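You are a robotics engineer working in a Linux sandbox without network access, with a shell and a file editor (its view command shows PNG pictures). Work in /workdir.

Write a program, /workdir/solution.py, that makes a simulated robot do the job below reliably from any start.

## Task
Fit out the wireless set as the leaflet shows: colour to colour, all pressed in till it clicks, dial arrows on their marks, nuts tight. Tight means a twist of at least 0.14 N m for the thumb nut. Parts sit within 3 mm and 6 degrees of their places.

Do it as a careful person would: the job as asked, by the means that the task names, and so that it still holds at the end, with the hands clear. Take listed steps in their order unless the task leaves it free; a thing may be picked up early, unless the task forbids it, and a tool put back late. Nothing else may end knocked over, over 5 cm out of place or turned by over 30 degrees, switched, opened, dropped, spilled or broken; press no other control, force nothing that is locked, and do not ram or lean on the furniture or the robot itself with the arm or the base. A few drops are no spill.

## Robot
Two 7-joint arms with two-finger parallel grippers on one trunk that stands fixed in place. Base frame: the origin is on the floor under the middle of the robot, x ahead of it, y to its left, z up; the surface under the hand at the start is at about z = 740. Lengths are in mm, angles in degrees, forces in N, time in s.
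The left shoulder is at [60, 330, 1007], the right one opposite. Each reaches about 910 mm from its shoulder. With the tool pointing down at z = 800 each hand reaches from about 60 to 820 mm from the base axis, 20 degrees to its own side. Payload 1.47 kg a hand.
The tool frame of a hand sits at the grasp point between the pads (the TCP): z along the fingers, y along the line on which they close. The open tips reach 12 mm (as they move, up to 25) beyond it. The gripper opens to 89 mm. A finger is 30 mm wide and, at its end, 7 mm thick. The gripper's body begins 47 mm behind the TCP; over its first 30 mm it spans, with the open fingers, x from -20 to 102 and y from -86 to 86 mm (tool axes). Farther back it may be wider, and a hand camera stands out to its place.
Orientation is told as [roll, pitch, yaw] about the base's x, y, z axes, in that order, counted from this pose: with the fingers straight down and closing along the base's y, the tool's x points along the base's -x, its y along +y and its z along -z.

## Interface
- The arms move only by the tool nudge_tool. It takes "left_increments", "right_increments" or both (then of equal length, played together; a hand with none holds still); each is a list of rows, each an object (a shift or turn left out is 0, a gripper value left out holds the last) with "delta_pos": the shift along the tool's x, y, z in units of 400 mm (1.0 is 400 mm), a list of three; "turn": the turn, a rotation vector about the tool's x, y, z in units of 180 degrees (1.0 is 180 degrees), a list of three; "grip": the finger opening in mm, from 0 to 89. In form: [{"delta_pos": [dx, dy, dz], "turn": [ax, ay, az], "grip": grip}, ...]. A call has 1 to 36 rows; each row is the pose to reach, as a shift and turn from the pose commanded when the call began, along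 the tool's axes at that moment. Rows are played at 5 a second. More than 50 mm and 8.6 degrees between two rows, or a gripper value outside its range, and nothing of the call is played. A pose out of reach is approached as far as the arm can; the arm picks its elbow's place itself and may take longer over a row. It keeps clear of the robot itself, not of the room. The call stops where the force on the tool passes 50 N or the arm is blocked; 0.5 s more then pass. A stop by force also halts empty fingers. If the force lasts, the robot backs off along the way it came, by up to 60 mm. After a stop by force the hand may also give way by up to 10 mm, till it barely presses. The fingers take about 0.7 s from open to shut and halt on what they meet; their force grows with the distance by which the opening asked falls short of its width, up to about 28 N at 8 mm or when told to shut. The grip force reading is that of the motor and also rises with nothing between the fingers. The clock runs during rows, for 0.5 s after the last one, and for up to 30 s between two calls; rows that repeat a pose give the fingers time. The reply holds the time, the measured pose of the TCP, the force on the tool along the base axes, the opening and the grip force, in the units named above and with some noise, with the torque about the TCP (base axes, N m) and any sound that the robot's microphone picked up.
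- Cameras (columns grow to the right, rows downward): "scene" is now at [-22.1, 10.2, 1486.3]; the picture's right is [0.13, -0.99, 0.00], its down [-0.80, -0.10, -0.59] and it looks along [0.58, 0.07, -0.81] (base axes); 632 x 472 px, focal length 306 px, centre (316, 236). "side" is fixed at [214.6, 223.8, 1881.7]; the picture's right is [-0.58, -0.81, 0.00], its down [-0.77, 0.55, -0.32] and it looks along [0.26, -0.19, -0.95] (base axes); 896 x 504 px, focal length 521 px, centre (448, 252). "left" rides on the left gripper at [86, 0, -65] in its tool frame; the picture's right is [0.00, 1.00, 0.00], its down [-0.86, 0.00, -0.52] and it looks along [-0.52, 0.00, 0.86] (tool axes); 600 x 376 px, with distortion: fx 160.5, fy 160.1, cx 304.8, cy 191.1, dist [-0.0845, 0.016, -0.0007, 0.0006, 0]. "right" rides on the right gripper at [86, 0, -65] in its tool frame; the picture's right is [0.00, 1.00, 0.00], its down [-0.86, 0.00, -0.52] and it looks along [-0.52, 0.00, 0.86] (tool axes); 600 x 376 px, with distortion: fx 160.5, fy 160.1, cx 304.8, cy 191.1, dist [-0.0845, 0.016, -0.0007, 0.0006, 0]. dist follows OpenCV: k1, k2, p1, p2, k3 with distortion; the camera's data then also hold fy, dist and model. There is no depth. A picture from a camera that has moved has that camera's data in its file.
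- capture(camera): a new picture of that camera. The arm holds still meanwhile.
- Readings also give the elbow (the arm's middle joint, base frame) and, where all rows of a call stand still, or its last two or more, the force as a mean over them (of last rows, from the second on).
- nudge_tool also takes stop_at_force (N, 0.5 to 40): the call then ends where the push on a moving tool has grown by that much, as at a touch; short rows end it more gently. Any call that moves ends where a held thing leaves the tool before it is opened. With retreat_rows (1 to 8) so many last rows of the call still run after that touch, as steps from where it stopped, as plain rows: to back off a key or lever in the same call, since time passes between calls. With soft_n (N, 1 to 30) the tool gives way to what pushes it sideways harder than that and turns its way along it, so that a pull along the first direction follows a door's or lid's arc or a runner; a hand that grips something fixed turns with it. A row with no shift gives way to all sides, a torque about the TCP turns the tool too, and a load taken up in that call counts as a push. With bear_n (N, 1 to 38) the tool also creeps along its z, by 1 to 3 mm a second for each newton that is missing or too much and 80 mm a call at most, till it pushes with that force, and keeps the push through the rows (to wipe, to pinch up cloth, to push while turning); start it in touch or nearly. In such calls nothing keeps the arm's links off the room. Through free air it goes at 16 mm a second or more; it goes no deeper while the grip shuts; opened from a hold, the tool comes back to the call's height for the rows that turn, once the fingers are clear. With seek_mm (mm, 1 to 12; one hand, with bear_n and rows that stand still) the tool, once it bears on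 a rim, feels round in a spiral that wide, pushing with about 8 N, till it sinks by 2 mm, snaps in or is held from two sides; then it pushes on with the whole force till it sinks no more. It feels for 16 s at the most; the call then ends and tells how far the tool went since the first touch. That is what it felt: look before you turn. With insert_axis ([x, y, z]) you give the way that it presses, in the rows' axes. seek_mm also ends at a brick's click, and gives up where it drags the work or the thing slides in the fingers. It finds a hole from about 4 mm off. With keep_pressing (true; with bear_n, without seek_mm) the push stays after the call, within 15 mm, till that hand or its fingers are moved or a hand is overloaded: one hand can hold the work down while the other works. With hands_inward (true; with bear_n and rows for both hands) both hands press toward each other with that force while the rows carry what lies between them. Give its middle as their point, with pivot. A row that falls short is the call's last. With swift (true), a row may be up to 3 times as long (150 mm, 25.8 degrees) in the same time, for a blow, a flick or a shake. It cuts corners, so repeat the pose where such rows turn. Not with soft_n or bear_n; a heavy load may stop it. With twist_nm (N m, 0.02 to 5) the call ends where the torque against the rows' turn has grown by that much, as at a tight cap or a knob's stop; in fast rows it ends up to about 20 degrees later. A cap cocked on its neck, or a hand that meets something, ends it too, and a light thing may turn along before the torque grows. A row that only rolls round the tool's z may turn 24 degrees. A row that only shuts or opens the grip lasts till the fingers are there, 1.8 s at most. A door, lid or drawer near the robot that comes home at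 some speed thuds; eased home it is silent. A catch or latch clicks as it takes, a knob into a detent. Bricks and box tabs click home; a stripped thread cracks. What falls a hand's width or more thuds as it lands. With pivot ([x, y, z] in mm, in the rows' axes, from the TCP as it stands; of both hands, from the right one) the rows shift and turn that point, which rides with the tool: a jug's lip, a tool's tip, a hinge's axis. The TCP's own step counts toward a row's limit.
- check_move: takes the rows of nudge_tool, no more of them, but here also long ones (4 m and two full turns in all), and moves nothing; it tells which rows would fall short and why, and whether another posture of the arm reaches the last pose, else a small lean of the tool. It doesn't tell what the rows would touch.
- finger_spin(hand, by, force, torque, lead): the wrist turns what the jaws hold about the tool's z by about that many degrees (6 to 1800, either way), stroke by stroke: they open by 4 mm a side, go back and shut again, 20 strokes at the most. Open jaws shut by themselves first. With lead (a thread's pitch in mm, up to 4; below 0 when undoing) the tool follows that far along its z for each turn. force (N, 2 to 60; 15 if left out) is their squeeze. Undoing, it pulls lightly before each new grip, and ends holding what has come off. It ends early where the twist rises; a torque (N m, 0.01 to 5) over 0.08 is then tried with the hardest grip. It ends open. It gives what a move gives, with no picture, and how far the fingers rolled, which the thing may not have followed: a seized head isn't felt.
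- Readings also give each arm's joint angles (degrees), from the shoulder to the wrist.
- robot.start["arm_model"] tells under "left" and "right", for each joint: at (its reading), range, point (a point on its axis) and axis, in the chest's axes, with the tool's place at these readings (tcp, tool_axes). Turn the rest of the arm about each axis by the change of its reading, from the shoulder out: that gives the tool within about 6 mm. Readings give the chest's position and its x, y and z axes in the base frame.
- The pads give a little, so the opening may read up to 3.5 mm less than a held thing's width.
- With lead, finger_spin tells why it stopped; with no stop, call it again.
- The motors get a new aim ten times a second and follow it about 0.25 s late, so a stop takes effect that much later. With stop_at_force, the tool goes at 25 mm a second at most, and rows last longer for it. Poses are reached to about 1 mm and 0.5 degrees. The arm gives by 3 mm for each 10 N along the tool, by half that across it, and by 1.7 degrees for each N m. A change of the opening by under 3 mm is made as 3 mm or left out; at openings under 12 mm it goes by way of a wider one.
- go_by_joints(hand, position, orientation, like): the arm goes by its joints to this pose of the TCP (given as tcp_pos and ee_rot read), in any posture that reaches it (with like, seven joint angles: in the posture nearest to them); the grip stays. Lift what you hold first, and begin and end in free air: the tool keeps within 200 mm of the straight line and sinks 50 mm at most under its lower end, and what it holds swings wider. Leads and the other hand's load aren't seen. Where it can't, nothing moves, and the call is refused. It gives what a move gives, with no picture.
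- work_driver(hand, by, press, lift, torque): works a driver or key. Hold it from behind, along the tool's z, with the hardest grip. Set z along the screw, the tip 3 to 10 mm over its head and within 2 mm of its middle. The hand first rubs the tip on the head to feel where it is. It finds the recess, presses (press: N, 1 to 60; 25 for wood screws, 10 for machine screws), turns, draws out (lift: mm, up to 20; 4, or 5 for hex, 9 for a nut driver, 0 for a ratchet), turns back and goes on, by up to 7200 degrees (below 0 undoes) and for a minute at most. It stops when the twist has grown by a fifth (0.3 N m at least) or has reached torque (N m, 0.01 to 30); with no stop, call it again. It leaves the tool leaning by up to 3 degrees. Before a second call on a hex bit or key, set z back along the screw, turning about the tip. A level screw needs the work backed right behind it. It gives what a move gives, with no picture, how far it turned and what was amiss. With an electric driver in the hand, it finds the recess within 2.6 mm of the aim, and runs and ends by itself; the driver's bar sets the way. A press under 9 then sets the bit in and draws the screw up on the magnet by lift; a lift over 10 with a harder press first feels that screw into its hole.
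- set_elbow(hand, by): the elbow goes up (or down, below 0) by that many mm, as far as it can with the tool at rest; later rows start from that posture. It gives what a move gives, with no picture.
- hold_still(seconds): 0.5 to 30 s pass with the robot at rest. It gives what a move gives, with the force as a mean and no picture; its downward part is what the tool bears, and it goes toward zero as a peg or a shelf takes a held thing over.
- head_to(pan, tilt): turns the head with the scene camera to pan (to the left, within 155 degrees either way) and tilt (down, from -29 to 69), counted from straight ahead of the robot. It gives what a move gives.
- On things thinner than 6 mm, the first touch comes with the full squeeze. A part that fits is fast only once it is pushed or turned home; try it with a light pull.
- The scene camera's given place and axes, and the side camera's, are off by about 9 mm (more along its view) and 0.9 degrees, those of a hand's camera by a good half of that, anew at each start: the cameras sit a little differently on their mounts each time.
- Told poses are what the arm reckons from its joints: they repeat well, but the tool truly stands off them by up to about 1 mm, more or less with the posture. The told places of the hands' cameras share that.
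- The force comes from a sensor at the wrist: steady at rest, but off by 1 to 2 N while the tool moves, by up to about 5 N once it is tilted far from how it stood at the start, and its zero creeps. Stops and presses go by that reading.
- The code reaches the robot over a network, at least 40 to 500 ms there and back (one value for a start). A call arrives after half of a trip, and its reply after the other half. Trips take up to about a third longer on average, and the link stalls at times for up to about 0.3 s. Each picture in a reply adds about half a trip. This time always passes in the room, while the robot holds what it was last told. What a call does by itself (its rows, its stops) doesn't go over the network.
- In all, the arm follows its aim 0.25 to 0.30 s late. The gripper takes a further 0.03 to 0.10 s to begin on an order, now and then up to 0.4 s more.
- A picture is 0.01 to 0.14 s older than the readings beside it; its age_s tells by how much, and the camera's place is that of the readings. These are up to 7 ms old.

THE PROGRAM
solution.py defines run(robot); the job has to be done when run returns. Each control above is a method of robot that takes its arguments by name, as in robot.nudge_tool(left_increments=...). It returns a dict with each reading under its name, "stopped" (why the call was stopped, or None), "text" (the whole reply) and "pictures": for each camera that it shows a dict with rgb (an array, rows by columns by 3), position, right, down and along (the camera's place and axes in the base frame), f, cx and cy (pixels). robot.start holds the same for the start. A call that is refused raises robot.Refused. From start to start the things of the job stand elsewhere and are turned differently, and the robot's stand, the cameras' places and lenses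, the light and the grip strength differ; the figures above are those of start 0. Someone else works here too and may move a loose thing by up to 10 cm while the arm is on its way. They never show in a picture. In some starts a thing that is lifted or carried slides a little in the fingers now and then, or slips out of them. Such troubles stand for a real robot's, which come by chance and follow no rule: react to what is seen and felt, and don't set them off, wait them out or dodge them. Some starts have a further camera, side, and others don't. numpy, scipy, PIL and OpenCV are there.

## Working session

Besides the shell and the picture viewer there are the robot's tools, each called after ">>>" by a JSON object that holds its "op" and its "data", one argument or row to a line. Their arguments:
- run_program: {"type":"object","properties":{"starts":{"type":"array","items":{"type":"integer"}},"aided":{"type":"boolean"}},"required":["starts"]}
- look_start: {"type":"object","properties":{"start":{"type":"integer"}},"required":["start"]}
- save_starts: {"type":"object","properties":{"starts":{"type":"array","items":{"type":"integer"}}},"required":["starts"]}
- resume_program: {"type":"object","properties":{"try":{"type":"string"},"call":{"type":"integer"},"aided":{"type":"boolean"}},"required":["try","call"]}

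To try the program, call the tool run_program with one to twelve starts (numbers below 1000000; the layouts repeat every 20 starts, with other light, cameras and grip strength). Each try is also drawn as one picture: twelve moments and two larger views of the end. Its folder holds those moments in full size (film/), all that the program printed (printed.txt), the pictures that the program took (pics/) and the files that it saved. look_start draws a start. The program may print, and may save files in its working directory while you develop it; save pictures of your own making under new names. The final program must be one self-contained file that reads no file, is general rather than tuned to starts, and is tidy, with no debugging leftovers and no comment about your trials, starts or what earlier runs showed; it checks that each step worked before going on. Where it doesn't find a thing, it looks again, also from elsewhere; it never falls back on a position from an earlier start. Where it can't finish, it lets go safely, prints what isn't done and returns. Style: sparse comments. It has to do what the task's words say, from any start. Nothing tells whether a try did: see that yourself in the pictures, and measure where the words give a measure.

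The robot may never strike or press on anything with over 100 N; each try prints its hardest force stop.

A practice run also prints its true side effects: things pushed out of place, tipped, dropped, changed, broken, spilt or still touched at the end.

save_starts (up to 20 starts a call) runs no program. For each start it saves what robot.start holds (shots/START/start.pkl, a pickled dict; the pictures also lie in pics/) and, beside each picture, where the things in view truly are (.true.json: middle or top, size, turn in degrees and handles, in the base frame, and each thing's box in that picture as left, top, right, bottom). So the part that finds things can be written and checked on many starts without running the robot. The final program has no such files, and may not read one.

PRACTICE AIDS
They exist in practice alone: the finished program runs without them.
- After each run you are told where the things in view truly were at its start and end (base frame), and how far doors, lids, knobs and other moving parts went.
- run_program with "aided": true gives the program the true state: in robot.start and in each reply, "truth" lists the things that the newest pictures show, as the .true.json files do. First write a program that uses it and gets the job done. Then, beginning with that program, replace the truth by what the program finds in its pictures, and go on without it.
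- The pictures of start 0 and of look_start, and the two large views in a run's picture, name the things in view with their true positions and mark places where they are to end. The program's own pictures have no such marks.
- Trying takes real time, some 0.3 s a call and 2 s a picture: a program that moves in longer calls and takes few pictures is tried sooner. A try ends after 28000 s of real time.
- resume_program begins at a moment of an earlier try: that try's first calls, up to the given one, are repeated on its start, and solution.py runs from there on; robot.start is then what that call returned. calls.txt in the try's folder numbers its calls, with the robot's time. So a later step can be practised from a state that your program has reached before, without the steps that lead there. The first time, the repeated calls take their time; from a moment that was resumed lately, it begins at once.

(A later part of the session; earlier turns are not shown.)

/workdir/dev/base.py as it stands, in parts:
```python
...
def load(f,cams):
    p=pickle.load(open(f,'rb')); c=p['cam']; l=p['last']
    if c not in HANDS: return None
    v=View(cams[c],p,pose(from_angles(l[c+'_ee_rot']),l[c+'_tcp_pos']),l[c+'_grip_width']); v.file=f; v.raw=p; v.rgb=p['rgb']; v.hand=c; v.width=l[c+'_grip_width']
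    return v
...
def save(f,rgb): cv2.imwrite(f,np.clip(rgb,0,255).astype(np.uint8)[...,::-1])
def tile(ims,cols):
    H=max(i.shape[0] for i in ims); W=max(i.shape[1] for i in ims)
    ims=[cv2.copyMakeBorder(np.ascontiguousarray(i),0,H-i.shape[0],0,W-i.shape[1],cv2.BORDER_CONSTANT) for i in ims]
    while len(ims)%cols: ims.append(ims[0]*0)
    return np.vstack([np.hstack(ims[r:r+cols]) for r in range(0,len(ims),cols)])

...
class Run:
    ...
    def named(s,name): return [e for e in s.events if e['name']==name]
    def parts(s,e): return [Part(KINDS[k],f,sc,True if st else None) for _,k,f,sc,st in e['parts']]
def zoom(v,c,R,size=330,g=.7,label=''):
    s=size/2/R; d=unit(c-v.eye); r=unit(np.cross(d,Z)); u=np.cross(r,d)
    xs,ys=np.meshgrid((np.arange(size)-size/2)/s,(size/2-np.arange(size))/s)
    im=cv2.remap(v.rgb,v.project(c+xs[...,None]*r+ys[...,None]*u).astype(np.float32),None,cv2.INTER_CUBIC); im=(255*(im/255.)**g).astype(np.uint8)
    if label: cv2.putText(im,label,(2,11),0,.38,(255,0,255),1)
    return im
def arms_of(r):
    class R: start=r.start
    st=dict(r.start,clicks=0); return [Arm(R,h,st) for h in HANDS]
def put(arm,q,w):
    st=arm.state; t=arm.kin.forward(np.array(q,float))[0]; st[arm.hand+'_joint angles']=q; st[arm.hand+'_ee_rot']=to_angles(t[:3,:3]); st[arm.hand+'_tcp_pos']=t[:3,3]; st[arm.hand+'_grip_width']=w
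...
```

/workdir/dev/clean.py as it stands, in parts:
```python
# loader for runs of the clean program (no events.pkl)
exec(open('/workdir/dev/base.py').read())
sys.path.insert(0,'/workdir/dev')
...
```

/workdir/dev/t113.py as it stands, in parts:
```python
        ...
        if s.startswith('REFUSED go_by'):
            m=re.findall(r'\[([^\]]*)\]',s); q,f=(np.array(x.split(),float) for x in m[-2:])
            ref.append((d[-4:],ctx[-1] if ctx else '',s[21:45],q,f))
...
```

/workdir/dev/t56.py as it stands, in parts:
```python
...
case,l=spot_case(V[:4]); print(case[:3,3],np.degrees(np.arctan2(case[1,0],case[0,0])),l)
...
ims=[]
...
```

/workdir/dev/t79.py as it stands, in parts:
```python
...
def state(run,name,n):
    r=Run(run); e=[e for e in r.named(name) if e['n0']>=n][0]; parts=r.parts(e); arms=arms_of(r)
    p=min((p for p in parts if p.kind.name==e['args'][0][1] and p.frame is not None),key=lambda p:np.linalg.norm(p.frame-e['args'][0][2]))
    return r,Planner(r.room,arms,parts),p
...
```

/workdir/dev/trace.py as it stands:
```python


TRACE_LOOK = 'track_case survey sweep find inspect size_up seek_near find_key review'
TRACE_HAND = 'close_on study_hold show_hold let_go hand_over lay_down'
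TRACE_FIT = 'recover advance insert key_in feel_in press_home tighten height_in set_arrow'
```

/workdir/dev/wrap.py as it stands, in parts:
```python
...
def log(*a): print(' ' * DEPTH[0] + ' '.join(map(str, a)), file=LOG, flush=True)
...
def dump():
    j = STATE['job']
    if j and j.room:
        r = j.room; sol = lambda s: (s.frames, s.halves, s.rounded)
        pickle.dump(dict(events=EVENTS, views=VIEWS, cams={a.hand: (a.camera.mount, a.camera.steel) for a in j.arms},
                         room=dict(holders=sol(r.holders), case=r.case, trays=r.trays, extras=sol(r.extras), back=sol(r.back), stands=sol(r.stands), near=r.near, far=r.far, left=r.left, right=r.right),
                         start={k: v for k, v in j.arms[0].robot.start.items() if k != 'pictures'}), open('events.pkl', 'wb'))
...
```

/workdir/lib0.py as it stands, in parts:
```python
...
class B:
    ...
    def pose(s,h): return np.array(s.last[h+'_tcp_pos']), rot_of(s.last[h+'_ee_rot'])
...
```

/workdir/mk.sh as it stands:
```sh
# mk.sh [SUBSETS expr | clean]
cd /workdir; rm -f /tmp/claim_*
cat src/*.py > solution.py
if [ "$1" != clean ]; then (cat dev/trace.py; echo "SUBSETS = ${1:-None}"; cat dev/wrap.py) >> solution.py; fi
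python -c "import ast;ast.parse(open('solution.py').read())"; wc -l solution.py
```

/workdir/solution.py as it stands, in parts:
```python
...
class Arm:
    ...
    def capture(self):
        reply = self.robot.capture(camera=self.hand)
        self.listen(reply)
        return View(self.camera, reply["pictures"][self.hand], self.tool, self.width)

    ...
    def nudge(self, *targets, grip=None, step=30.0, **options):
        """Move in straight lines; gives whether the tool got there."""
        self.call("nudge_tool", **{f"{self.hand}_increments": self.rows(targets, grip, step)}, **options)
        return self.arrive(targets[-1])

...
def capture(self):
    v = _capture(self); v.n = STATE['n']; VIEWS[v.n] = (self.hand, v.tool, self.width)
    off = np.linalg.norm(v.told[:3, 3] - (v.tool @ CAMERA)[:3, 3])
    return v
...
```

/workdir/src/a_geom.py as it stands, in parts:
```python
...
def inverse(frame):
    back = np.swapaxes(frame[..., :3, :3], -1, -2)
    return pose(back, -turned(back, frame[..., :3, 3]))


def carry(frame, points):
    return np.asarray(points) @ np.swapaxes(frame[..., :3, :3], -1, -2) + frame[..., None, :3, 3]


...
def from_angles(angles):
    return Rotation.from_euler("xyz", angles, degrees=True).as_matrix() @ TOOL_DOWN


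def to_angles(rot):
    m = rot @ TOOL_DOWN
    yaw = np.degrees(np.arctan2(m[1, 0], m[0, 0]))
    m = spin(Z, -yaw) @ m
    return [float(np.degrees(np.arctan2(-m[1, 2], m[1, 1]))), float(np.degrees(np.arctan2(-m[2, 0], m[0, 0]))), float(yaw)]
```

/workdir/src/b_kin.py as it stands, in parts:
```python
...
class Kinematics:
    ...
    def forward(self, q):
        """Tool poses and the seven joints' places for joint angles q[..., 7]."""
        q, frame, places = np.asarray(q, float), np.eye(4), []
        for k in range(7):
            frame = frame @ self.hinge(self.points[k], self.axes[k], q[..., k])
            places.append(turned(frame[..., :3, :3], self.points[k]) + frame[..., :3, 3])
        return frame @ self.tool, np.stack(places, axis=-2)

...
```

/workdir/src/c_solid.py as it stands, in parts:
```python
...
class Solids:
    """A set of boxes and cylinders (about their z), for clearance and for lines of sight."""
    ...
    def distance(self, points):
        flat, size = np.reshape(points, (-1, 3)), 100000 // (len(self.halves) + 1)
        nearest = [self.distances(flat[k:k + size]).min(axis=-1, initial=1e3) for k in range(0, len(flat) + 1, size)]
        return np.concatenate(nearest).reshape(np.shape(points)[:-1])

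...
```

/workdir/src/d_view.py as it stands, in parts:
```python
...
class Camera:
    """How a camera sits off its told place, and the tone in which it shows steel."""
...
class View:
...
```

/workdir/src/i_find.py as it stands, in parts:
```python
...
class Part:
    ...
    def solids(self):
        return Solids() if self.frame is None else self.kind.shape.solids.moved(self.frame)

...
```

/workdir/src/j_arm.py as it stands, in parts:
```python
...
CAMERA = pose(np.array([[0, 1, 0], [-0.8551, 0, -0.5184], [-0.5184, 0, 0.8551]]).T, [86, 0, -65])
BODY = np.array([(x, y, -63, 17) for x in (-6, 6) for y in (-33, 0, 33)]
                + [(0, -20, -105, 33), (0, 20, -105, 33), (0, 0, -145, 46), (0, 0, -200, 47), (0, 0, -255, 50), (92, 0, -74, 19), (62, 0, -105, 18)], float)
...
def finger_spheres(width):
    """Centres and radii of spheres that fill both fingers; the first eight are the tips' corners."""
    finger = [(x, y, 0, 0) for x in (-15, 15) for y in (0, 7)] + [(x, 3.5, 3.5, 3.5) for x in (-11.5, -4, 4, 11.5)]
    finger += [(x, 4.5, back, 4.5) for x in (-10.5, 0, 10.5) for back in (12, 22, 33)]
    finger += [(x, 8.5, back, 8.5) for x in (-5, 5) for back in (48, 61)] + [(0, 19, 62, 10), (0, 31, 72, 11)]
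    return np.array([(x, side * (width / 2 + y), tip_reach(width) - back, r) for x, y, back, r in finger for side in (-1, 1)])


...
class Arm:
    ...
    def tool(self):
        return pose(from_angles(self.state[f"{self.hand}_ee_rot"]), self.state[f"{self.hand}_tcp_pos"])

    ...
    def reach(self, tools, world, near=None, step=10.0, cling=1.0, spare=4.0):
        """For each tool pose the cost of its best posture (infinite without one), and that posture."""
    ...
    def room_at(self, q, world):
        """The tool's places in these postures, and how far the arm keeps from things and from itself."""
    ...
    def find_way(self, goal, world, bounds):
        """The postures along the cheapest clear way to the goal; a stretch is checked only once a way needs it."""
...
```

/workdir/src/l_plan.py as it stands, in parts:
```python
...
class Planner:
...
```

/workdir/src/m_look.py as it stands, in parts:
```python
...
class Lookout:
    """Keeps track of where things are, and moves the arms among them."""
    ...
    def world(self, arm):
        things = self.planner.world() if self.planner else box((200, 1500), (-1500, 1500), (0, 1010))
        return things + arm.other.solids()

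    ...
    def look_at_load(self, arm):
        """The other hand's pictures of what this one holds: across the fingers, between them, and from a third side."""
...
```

```bash
cd /workdir; bash mk.sh clean; for f in runs/024_*/log.txt; do echo $f; grep -n -E "< snatch|> fit_hold|< fit_hold|> lay_down|< seek_near|~ |thud|> advance|> show_hold" $f | awk '/< snatch/{on=1} /> advance/{on=0} on||/~ |thud/{print}' | sed 's/  */ /g; s/ x-*[0-9]* s=[0-9.]* >//; s/\[v[0-9].*//; s/cpu.*//; s/left <[a-z]* valve//' | cut -c1-130; done
```

```text
2637 solution.py
runs/024_start1114/log.txt
16: ~ out of reach
19: ~ out of reach
245: < snatch [3.33 grip left w59 [-14.4 -10.8 37.4] z[ 86 14 -49] x112] 
257: > show_hold  [696.9 392.8 839.7] z[-99 6 13]
265: > fit_hold  [527.8 23.7 971. ] z[-20 97 13] 
266: < fit_hold [[525.5 21.7 966. ] z[-10 97 23] x102 0.34 0.15] 
268: > lay_down  [525.5 21.7 966. ] z[-10 97 23] arr(96, 4, 4)
273: > fit_hold  [686.4 675.7 798.7] z[-99 0 13] 
274: < fit_hold [[688.9 673.9 796. ] z[-99 0 13] x-115 0.52 0.39] 
296: < seek_near <orange valve [689.4 680.1 759. ] z[-99 2 13] 
339: ~ no clear way
344: ~ no clear way
345: ~ the way is too winding
runs/024_start1130/log.txt
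99: < snatch [3.91 grip left w52 [-19. 4.9 19.6] z[97 15 20] x110] 
111: > show_hold  [757. 47.2 839.2] z[ 17 -98 13]
125: > fit_hold  [496.8 33.3 968.7] z[-99 9 13] 
126: < fit_hold [[501.2 35.2 968.2] z[-99 8 10] x-112 0.63 0.40] 
128: > lay_down  [501.2 35.2 968.2] z[-99 8 10] arr(96, 4, 4)
132: > fit_hold  [485.3 541.4 799.2] z[ 0 -99 13] 
133: < fit_hold [[492.6 536.9 811. ] z[-41 -74 -53] x122 0.70 0.60] 
156: < seek_near <blue valve [484.6 543. 759.1] z[ 16 -98 13] 
302: ~ the right arm was stopped: stopped (right hand): the force on the tool passed its limit at 50 N (the
305: ~ no clear way
307: ~ the way is too winding
310: ~ the way is too winding
313: ~ no clear way
398: ~ the way is too winding
runs/024_start1134/log.txt
16: ~ out of reach
19: ~ out of reach
228: < snatch [3.29 grip left w59 [-14.3 -12.3 38.1] z[ 87 15 -46] x113] 
240: > show_hold  [696. 394.4 839.1] z[-99 5 13]
251: > fit_hold  [527.5 21.6 969.5] z[-21 97 13] 
252: < fit_hold [[525.4 19.2 966.1] z[-10 98 15] x89 0.53 0.28] 
254: > lay_down  [525.4 19.2 966.1] z[-10 98 15] arr(96, 4, 4)
259: > fit_hold  [671.7 678.2 798.5] z[-99 0 13] 
260: < fit_hold [[672.4 676. 800.5] z[-99 0 13] x116 0.63 0.49] 
280: < seek_near <orange valve [675.2 682.2 759.1] z[-99 3 13] 
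runs/024_start1135/log.txt
18: ~ out of reach
runs/024_start1150/log.txt
96: < snatch [3.95 grip left w50 [-19.5 5.3 20.5] z[97 14 22] x110] 
110: > show_hold  [757.5 48. 839.4] z[ 17 -98 13]
124: > fit_hold  [498.3 34. 968.5] z[-99 9 13] 
125: < fit_hold [[501.4 33.9 967.6] z[-98 16 11] x-173 0.65 0.56] 
127: > lay_down  [498.3 34. 968.5] z[-99 9 13] arr(96, 4, 4)
131: > fit_hold  [498.9 542.7 799.2] z[-99 0 13] 
132: < fit_hold [[501.2 545.3 798.2] z[-99 0 11] x111 0.60 0.46] 
151: < seek_near <blue valve [501. 540.8 759.1] z[-99 -6 13] 
303: ~ the way is too winding
305: ~ no clear way
308: ~ the way is too winding
310: ~ no clear way
311: ~ no clear way
392: ~ the way is too winding
394: ~ no clear way
runs/024_start1154/log.txt
16: ~ out of reach
19: ~ out of reach
197: ~ no clear way
281: < snatch [2.80 grip left w55 [14.5 9. 38.8] z[-89 -12 -45] x113] 
293: > show_hold  [696.9 394.5 840.4] z[-99 9 13]
302: > fit_hold  [529.6 21.7 969.9] z[-17 98 13] 
303: < fit_hold [[525.5 19.3 964.3] z[-8 98 17] x-84 0.33 0.13] 
305: > lay_down  [525.5 19.3 964.3] z[-8 98 17] arr(96, 4, 4)
310: > fit_hold  [687.6 690.3 798.6] z[-99 0 13] 
311: < fit_hold [[691.5 686.7 796.1] z[-100 9 2] x-85 0.49 0.32] 
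312: > show_hold  [687.6 690.3 798.6] z[-99 0 13]
325: > fit_hold  [491.6 54.3 964.9] z[96 25 13] 
326: < fit_hold [[492.4 54.4 963.4] z[97 21 14] x131 0.34 0.29] 
350: < seek_near <orange valve [693.6 697.8 759. ] z[-99 8 13] 
447: ~ no clear way
runs/024_start1174/log.txt
16: ~ out of reach
19: ~ out of reach
207: < snatch [3.30 grip left w59 [16. 10.4 37.1] z[-91 -6 -41] x-74] 
218: > show_hold  [696.8 393.3 839.3] z[-99 6 13]
221: #187 go_by l t=300 [ 601.9 162.2 1010.7] [-11. 12. 67.] F [-0.8 -6.6 -0.2] g 0.0 stopped (left): the held thing left the tool
222: ~ the left arm was stopped: stopped (left hand): the held thing left the tool; the commanded pose is n
224: > lay_down  [614.8 128.5 989.8] z[-62 77 15] arr(96, 4, 4)
225: ~ the orange valve slipped out
235: < seek_near <orange valve [482.9 9.8 768.1] z[-69 71 13] 
265: ~ the orange valve was not where it had been seen
304: ~ the orange valve was not where it had been seen
runs/024_start1194/log.txt
18: ~ out of reach
21: ~ out of reach
224: < snatch [3.21 grip left w59 [-13.7 -12.6 38.2] z[ 88 14 -46] x-67] 
237: > show_hold  [696.6 390.9 839.5] z[-99 7 13]
247: > fit_hold  [524.2 20.9 970.2] z[-19 97 13] 
248: < fit_hold [[522.7 19.4 965.2] z[-9 98 15] x91 0.51 0.24] 
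250: > lay_down  [522.7 19.4 965.2] z[-9 98 15] arr(96, 4, 4)
255: > fit_hold  [685.8 673.9 799.6] z[-99 0 13] 
256: < fit_hold [[689.5 669.9 797.3] z[-100 8 3] x101 0.52 0.37] 
257: > show_hold  [685.8 673.9 799.6] z[-99 0 13]
273: > fit_hold  [493.3 46.8 964.3] z[86 49 13] 
274: < fit_hold [[493.6 43.4 965.6] z[85 51 14] x-32 0.41 0.36] 
298: < seek_near <orange valve [690.3 679.8 759.1] z[-99 5 13] 
392: ~ no clear way
```

```bash
cd /workdir && sed -n 285,318p runs/024_start1130/log.txt | sed 's/  */ /g' | cut -c1-250; sed -n 208,223p runs/024_start1174/log.txt | sed 's/  */ /g' | cut -c1-200
```

```text
 #239 nudge l t=444 [643.2 378.6 811.1] [ 0. -22. -18.] F [0.7 0.6 0.1] g 62.7 1s
 #240 nudge l t=446 [651.8 376.1 790.1] [ 0. -22. -18.] F [0.5 0.5 0.2] g 62.7 {'stop_at_force': 7} 2s
 #241 nudge l t=448 [651.6 376.1 790.1] [ 0. -22. -18.] F [0.7 0.5 0.2] g 42.9 2s
 < close_on cpu 0.1
 #242 nudge l t=450 [651.4 375.8 802. ] [ 0. -22. -18.] F [ 0.5 0.3 -0.2] g 42.9 2s
 #243 nudge l t=451 [651.5 375.5 845. ] [ 0. -22. -18.] F [ 0.6 0.3 -0.3] g 42.9 2s
 > lay_down left <orange valve [685.7 364.6 828.5] z[-94 30 13] x172 s=0.53 > arr(24, 4, 4)
 #244 go_by l t=454 [ 430. 359.9 1079.6] [ -0. -0. -45.] F [ 0. -0.2 -0.3] g 42.9 3s
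 #245 go_by l t=456 [503.4 410.6 874.5] [ -0. 60. -75.] F [ 0. -1.3 0.3] g 42.9 3s
 #246 nudge l t=457 [503.2 410.8 859. ] [ -0. 60. -75.] F [ 0.2 -1.5 0.2] g 42.9 2s
 > study_hold left <orange valve [500.1 422.2 821.3] z[ 0 0 100] x106 s=0.53 >
 > fit_hold left <orange valve [500.1 422.2 821.3] z[ 0 0 100] x106 s=0.53 > [v247]
 < fit_hold [[498.4 428.6 821.4] z[ 5 -20 98] x106 0.57 0.46] cpu 0.1
 > show_hold left <orange valve [500.1 422.2 821.3] z[ 0 0 100] x106 s=0.53 >
 #248 go_by l t=460 [498.6 351.2 969.1] [ 0. 60. -75.] F [ 0.3 -1.5 0.4] g 42.9 2s
 #249 go_by l t=461 [480.2 30.4 990.1] [ -0. 60. -135.] F [ 1.6 -0.6 0.6] g 42.9 2s
 #250 go_by r t=465 [498. -40.1 879.7] [-14. 84. -93.] F [-0.3 1. -0.1] g 88.8 stopped (right): the force on the tool passed its limit at 50 N (the r ['stops so far: 1, the hardest at 50 N'] 5s
 ~ the right arm was stopped: stopped (right hand): the force on the tool passed its limit at 50 N (the
 #251 go_by r t=468 [ 329.7 -439.9 1130.2] [ 0. 0. -120.] F [ 0.1 0.1 -0.7] g 88.8 ['stops so far: 1, the hardest at 50 N'] 3s
 #252 go_by r t=471 [567. -26.4 913.8] [ 0. 61. -40.] F [-0.4 0.7 -0.5] g 88.8 ['stops so far: 1, the hardest at 50 N'] 4s
 ~ no clear way
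 #254 go_by r t=477 [ 329.4 -440.5 1129.6] [ 0. 0. -120.] F [ 0.1 0.2 -0.2] g 88.8 ['stops so far: 1, the hardest at 50 N'] 7s
 ~ the way is too winding
 #255 go_by r t=481 [ 429.1 -361. 1079.9] [ -0. 0. -90.] F [ 0.1 -0.1 -0.3] g 88.8 ['stops so far: 1, the hardest at 50 N'] 3s
 #256 go_by r t=484 [382. -75.7 904.6] [-110. -0. 169.] F [-0.8 0.9 0. ] g 88.8 ['stops so far: 1, the hardest at 50 N'] 4s
 ~ the way is too winding
 #258 go_by r t=491 [ 430.4 -360.6 1080. ] [ -0. 0. -135.] F [ 0. -0.2 -0.3] g 88.8 ['stops so far: 1, the hardest at 50 N'] 7s
 #259 go_by r t=493 [ 329.8 -440.3 1130.4] [ 0. -0. 150.] F [ 0.1 0.2 -0.3] g 88.8 ['stops so far: 1, the hardest at 50 N'] 3s
 ~ no clear way
 > fit_hold left <orange valve [488.4 38.9 952.4] z[ 0 -1 100] x46 s=0.53 > [v253 v257 v260]
 < fit_hold [[489.5 40.3 952.1] z[ 4 4 100] x46 0.43 0.40] cpu 1.3
 < show_hold left <orange valve [488.4 38.9 952.4] z[ 0 -1 100] x46 s=0.53 > cpu 9.4
 < study_hold [595.3 30.6 0. ] z[ 0 0 100] x-90 left <orange valve [488.4 38.9 952.4] z[ 0 -1 100] x46 s=0.53 > cpu 9.6
 #261 go_by l t=498 [499. 348.6 968.8] [ -0. 60. -75.] F [ 0.1 -1.3 0.1] g 42.9 ['stops so far: 1, the hardest at 50 N'] 4s
 > close_on <orange valve [696.4 392.7 759. ] z[-99 6 13] x15 s=0.43 > grip left w59 [16. 10.4 37.1] z[-91 -6 -41] x-74
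 #178 go_by l t=286 [646.3 418.2 819.8] [-12. 13. 114.] F [ 0. -0.2 0.2] g 88.7 3s
 #180 nudge l t=289 [654.3 411.9 799.1] [-12. 13. 114.] F [-0.1 0. -0.1] g 67.9 2s
 #181 nudge l t=290 [663. 406.2 779.7] [-12. 13. 114.] F [-0.3 0.1 0.4] g 67.9 {'stop_at_force': 7} 1s
 #182 nudge l t=292 [663.5 407.1 781.8] [-13. 13. 114.] F [-0.2 1.1 3.4] g 56.1 2s
 < close_on cpu 0.1
 #183 nudge l t=294 [662.7 405.8 791.5] [-12. 13. 114.] F [-0.3 0.6 -0.3] g 53.9 2s
 #184 nudge l t=295 [662.5 406.8 834.1] [-12. 13. 114.] F [-0.2 0.2 -0.4] g 53.9 2s
 > recover seat orange valve
 #185 nudge l t=297 [662.8 406.4 859.6] [-12. 13. 114.] F [0.2 0.2 0.1] g 53.9 2s
 > show_hold left <orange valve [696.8 393.3 839.3] z[-99 6 13] x14 s=0.43 >
 #186 go_by l t=298 [ 662.6 406. 1049.4] [-12. 13. 114.] F [-0.2 0.1 -0.3] g 53.6 2s
 STRAYED [ 11. 9. 14. 105. 17. 62. -122.] [ 4. 10. 9. 100. 15. 61. -106.]
 #187 go_by l t=300 [ 601.9 162.2 1010.7] [-11. 12. 67.] F [-0.8 -6.6 -0.2] g 0.0 stopped (left): the held thing left the tool ['heard: thud'] 2s
 ~ the left arm was stopped: stopped (left hand): the held thing left the tool; the commanded pose is n
 ! show_hold TROUBLE the left arm was stopped: stopped (left hand): the held thing left the tool; the commanded pose is now the measured one
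```

```bash
cd /workdir && cat > dev/t125.py <<'E'
exec(open('/workdir/dev/base.py').read())
r=Run('024_start1130'); e=[e for e in r.named('show_hold') if e['n0']==247][0]
arms=arms_of(r); L,R=arms; L.other,R.other=R,L
a=e['after'][0]; put(L,a[6],a[3]); parts=r.parts(e); ov=[p for p in parts if p.kind.name=='orange valve'][0]; L.load=ov; L.hold=a[4]; ov.frame=L.tool@L.hold
# right arm parked
import re
lines=open(r.dir+'/log.txt').read().split('\n')
print([l.strip()[:90] for l in lines[:300] if re.search(r'#\d+ go_by r',l)][-1])
stop=pose(from_angles([-14,84,-93]),[498,-40.1,879.7]); print('stop axes',stop[:3,:3].T)
pl=Planner(r.room,arms,parts); W=pl.world()
sp=np.r_[finger_spheres(89),BODY]; P=carry(stop,sp[:,:3])
for nm,w in (('world',W),('left',L.solids())):
    d=w.distance(P)-sp[:,3]; k=d.argmin(); print(nm,d[k],sp[k],P[k])
pickle.dump(0,open('/tmp/x','wb'))
class Rb: start=r.start
job=Lookout(Rb); job.room=r.room; job.parts=parts; job.arms=arms; job.planner=pl
m=re.findall(r'\[([^\]]*)\]',[l for l in lines[:300] if re.search(r'#\d+ go_by r',l)][-1]); t0=pose(from_angles(list(map(float,m[1].split()))),list(map(float,m[0].split())))
q0=R.reach(t0[None],Solids(),None,2.5)[1][0]; put(R,q0,89); R.aim=R.tool; R.trail=[q0]*8; print('q0',q0)
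def peek(arm,tool,room=0):
    w=job.world(arm); _,(q,)=arm.reach(tool[None],w,arm.q,2.5); print('target',tool[:3,3],np.round(to_angles(tool[:3,:3])),'q',q)
    try:
        way=arm.find_way(q,w,None); print(' stages',len(way)); Q=np.linspace(arm.q,way[0],21); pts,gap=arm.room_at(Q,w); T=arm.kin.forward(Q)[0]
        for t,g in list(zip(T,gap))[12:]: print('  ',t[:3,3].round(),np.round(to_angles(t[:3,:3])),round(g))
    except Trouble as t: print(t)
    raise SystemExit
job.peek=peek; job.look_at_load(L)
E
python dev/t125.py
```

```text
#144 go_by r t=276 [ 330.  -440.7 1130. ] [  0.   0. 180.] F [ 0.   0.1 -0.2] g 88.8    2s
stop axes [[ 0.01  0.1   0.99]
 [ 0.98  0.19 -0.03]
 [-0.19  0.98 -0.1 ]]
world 24.80556869506836 [   0.   20. -105.   33.] [ 537.7  -138.82  889.84]
left 45.03820037841797 [ 92.   0. -74.  19.] [ 512.64 -102.74  978.7 ]
q0 [-22.78 -34.24   0.29 120.78   0.16  93.45 -22.5 ]
target [501.63 -36.73 874.16] [  0.  86. -80.] q [  -1.23   35.63    8.41  115.08   81.9    84.62 -150.  ]
 stages 1
   [ 467. -178.  981.] [ -40.   45. -120.] 70
   [ 473. -157.  970.] [ -40.   51. -118.] 64
   [ 479. -138.  958.] [ -41.   57. -117.] 63
   [ 484. -119.  946.] [ -41.   63. -116.] 63
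   [ 488. -101.  934.] [ -40.   68. -115.] 65
   [493. -83. 920.] [ -38.   73. -114.] 61
   [496. -67. 906.] [ -35.   78. -112.] 54
   [499. -51. 891.] [ -26.   83. -105.] 38
   [502. -37. 874.] [  0.  86. -80.] 17
```

```bash
cd /workdir && awk '$2>459 && $2<470' runs/024_start1130/calls.txt; cat src/*.py > solution.py; cat >> solution.py <<'E'

def run(robot):
    job = Lookout(robot); L, R = job.arms
    print(robot.start["text"][-900:])
    target = pose(from_angles([0, 86, -80]), [501.6, -36.7, 874.2])
    R.nudge(target, stop_at_force=10, step=1)
    print(R.stopped, R.tool[:3, 3], R.force, job.state["right_wrist_torque"], L.force, R.q)
    robot.head_to(pan=-10, tilt=48)
    for cam in ("scene", "side", "left", "right"):
        try: robot.capture(camera=cam)
        except Exception as e: print(cam, e)
E
```

```text
248 459.6 s go_by_joints
249 461.0 s go_by_joints
250 465.1 s go_by_joints
251 467.9 s go_by_joints
```

>>> {"op": "resume_program", "data": {
  "try": "024_start1130",
  "call": 250,
  "aided": true
}}

```text
start 1130: the program ran to its end; ended at 472 s after 6 calls; force stops 1, the hardest at 50 N; side effects: wireless case is still touched; wireless valve is still touched; picture: runs/025_start1130/film.png
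truly, at the start (base frame, mm): wireless case middle [595.0, 30.0, 792.0], turned -90.0 degrees; copper link middle [439.0, -283.0, 766.0], turned -99.0 degrees; thumb nut middle [412.0, 449.0, 763.0], turned -143.0 degrees; thumb nut middle [567.0, 446.0, 763.0], turned -56.0 degrees; resistor cartridge middle [493.0, -348.0, 766.0], turned -99.0 degrees; small knob middle [430.0, -110.0, 751.0], turned 47.0 degrees; small knob middle [429.0, -12.0, 751.0], turned -106.0 degrees; tuning dial middle [415.0, -389.0, 763.0], turned -116.0 degrees; tuning dial middle [599.0, -290.0, 767.0], turned 171.0 degrees; red plug middle [592.0, 243.0, 747.0], turned -24.0 degrees; yellow plug middle [407.0, 141.0, 747.0], turned -160.0 degrees; blue plug middle [378.0, 443.0, 747.0], turned 163.0 degrees; green coil middle [676.0, -322.0, 792.0], turned -99.0 degrees; red coil middle [666.0, -384.0, 788.0], turned -99.0 degrees; cream coil middle [647.0, -194.0, 772.0], turned -107.0 degrees; silver valve middle [628.0, 475.0, 766.0], turned 123.0 degrees
truly, at the end (base frame, mm): wireless case middle [595.0, 30.0, 792.0], turned -90.0 degrees; copper link middle [439.0, -283.0, 766.0], turned -99.0 degrees; thumb nut middle [412.0, 449.0, 763.0], turned -143.0 degrees; thumb nut middle [567.0, 446.0, 763.0], turned -56.0 degrees; resistor cartridge middle [493.0, -348.0, 766.0], turned -99.0 degrees; small knob middle [430.0, -110.0, 751.0], turned 47.0 degrees; small knob middle [429.0, -12.0, 751.0], turned -106.0 degrees; tuning dial middle [415.0, -389.0, 763.0], turned -116.0 degrees; tuning dial middle [599.0, -290.0, 767.0], turned 171.0 degrees; red plug middle [592.0, 243.0, 747.0], turned -24.0 degrees; yellow plug middle [407.0, 141.0, 747.0], turned -160.0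 degrees; blue plug middle [378.0, 443.0, 747.0], turned 163.0 degrees; green coil middle [676.0, -322.0, 792.0], turned -99.0 degrees; red coil middle [666.0, -384.0, 788.0], turned -99.0 degrees; cream coil middle [647.0, -194.0, 772.0], turned -107.0 degrees; silver valve middle [628.0, 475.0, 766.0], turned 122.0 degrees
t_tcp_pos: [480.6, 30.8, 989.8]
left_ee_rot: [-0.5, 60.2, -135.4]
left_contact_force: [1.7, -0.3, 0.3]
left_wrist_torque: [-0.06, 0.22, 0.17]
left_grip_width: 42.9
left_grasp_force: 27.7
left_joint angles: [59.9, 16.0, -1.6, 107.3, -57.6, 83.8, 124.8]
left_elbow: [127.0, 217.0, 1274.1]
right_tcp_pos: [497.9, -40.0, 879.8]
right_ee_rot: [-14.5, 84.5, -93.0]
right_contact_force: [-0.3, 1.0, -0.1]
right_wrist_torque: [0.0, 0.0, -0.01]
right_grip_width: 88.8
right_grasp_force: 0.1
right_joint angles: [-1.7, 34.2, 8.8, 115.2, 79.6, 84.3, -147.2]
right_elbow: [268.0, -327.9, 1220.0]
chest position: [-0.0, 0.0, 1007.0]
chest axes: [[1.0, 0.0, 0.0], [0.0, 1.0, 0.0], [0.0, 0.0, 1.0]]
head pan, tilt: [2.8, 52.0]
stops so far: 1, the hardest at 50 N
stopped (right hand): the force on the tool passed its limit at 50 N (the readings are from after the stop); the commanded pose is now the measured one
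stopped in row 8 (right hand): the force on the tool changed by as much as was asked; the commanded pose now lies on the row's line, as far along as the tool got [501.6 -39.2 879.9] [-1.4  1.5  5.1] [-0.43, -0.05, -0.09] [ 1.9 -0.4  0.3] [  -1.8   34.1    9.   115.5   80.9   83.7 -148.7]
```

```bash
cd /workdir && bash mk.sh clean; ls runs/025_start1130/pics; cat > dev/t126.py <<'E'
exec(open('/workdir/dev/base.py').read())
tool=pose(from_angles([-8,85,-87]),[501.6,-39.2,879.9]); ims=[]
for f in sorted(glob.glob('runs/025_start1130/pics/*.png'))[-4:]:
    p=json.load(open(f[:-3]+'json')); p['rgb']=cv2.imread(f)[...,::-1].copy()
    v=View(Camera(),p,pose(),89); v.rgb=v.image
    if 'right' in f: tool=v.told@inverse(CAMERA); print(tool)
for f in sorted(glob.glob('runs/025_start1130/pics/*.png')):
    if 'right' in f or '000_' in f: continue
    p=json.load(open(f[:-3]+'json')); p['rgb']=cv2.imread(f)[...,::-1].copy()
    v=View(Camera(),p,pose(),89); v.rgb=v.image
    ims.append(zoom(v,carry(tool,[[0,0,-100]])[0],190,600,label=f[-14:]))
save('v/a.png',tile(ims,3))
E
python dev/t126.py
```

```text
2637 solution.py
291_scene.json
291_scene.png
292_side.json
292_side.png
293_left.json
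293_left.png
294_right.json
294_right.png
[[ -0.01   0.98  -0.18 502.1 ]
 [  0.09   0.18   0.98 -38.55]
 [  1.    -0.    -0.09 879.86]
 [  0.     0.     0.     1.  ]]
```

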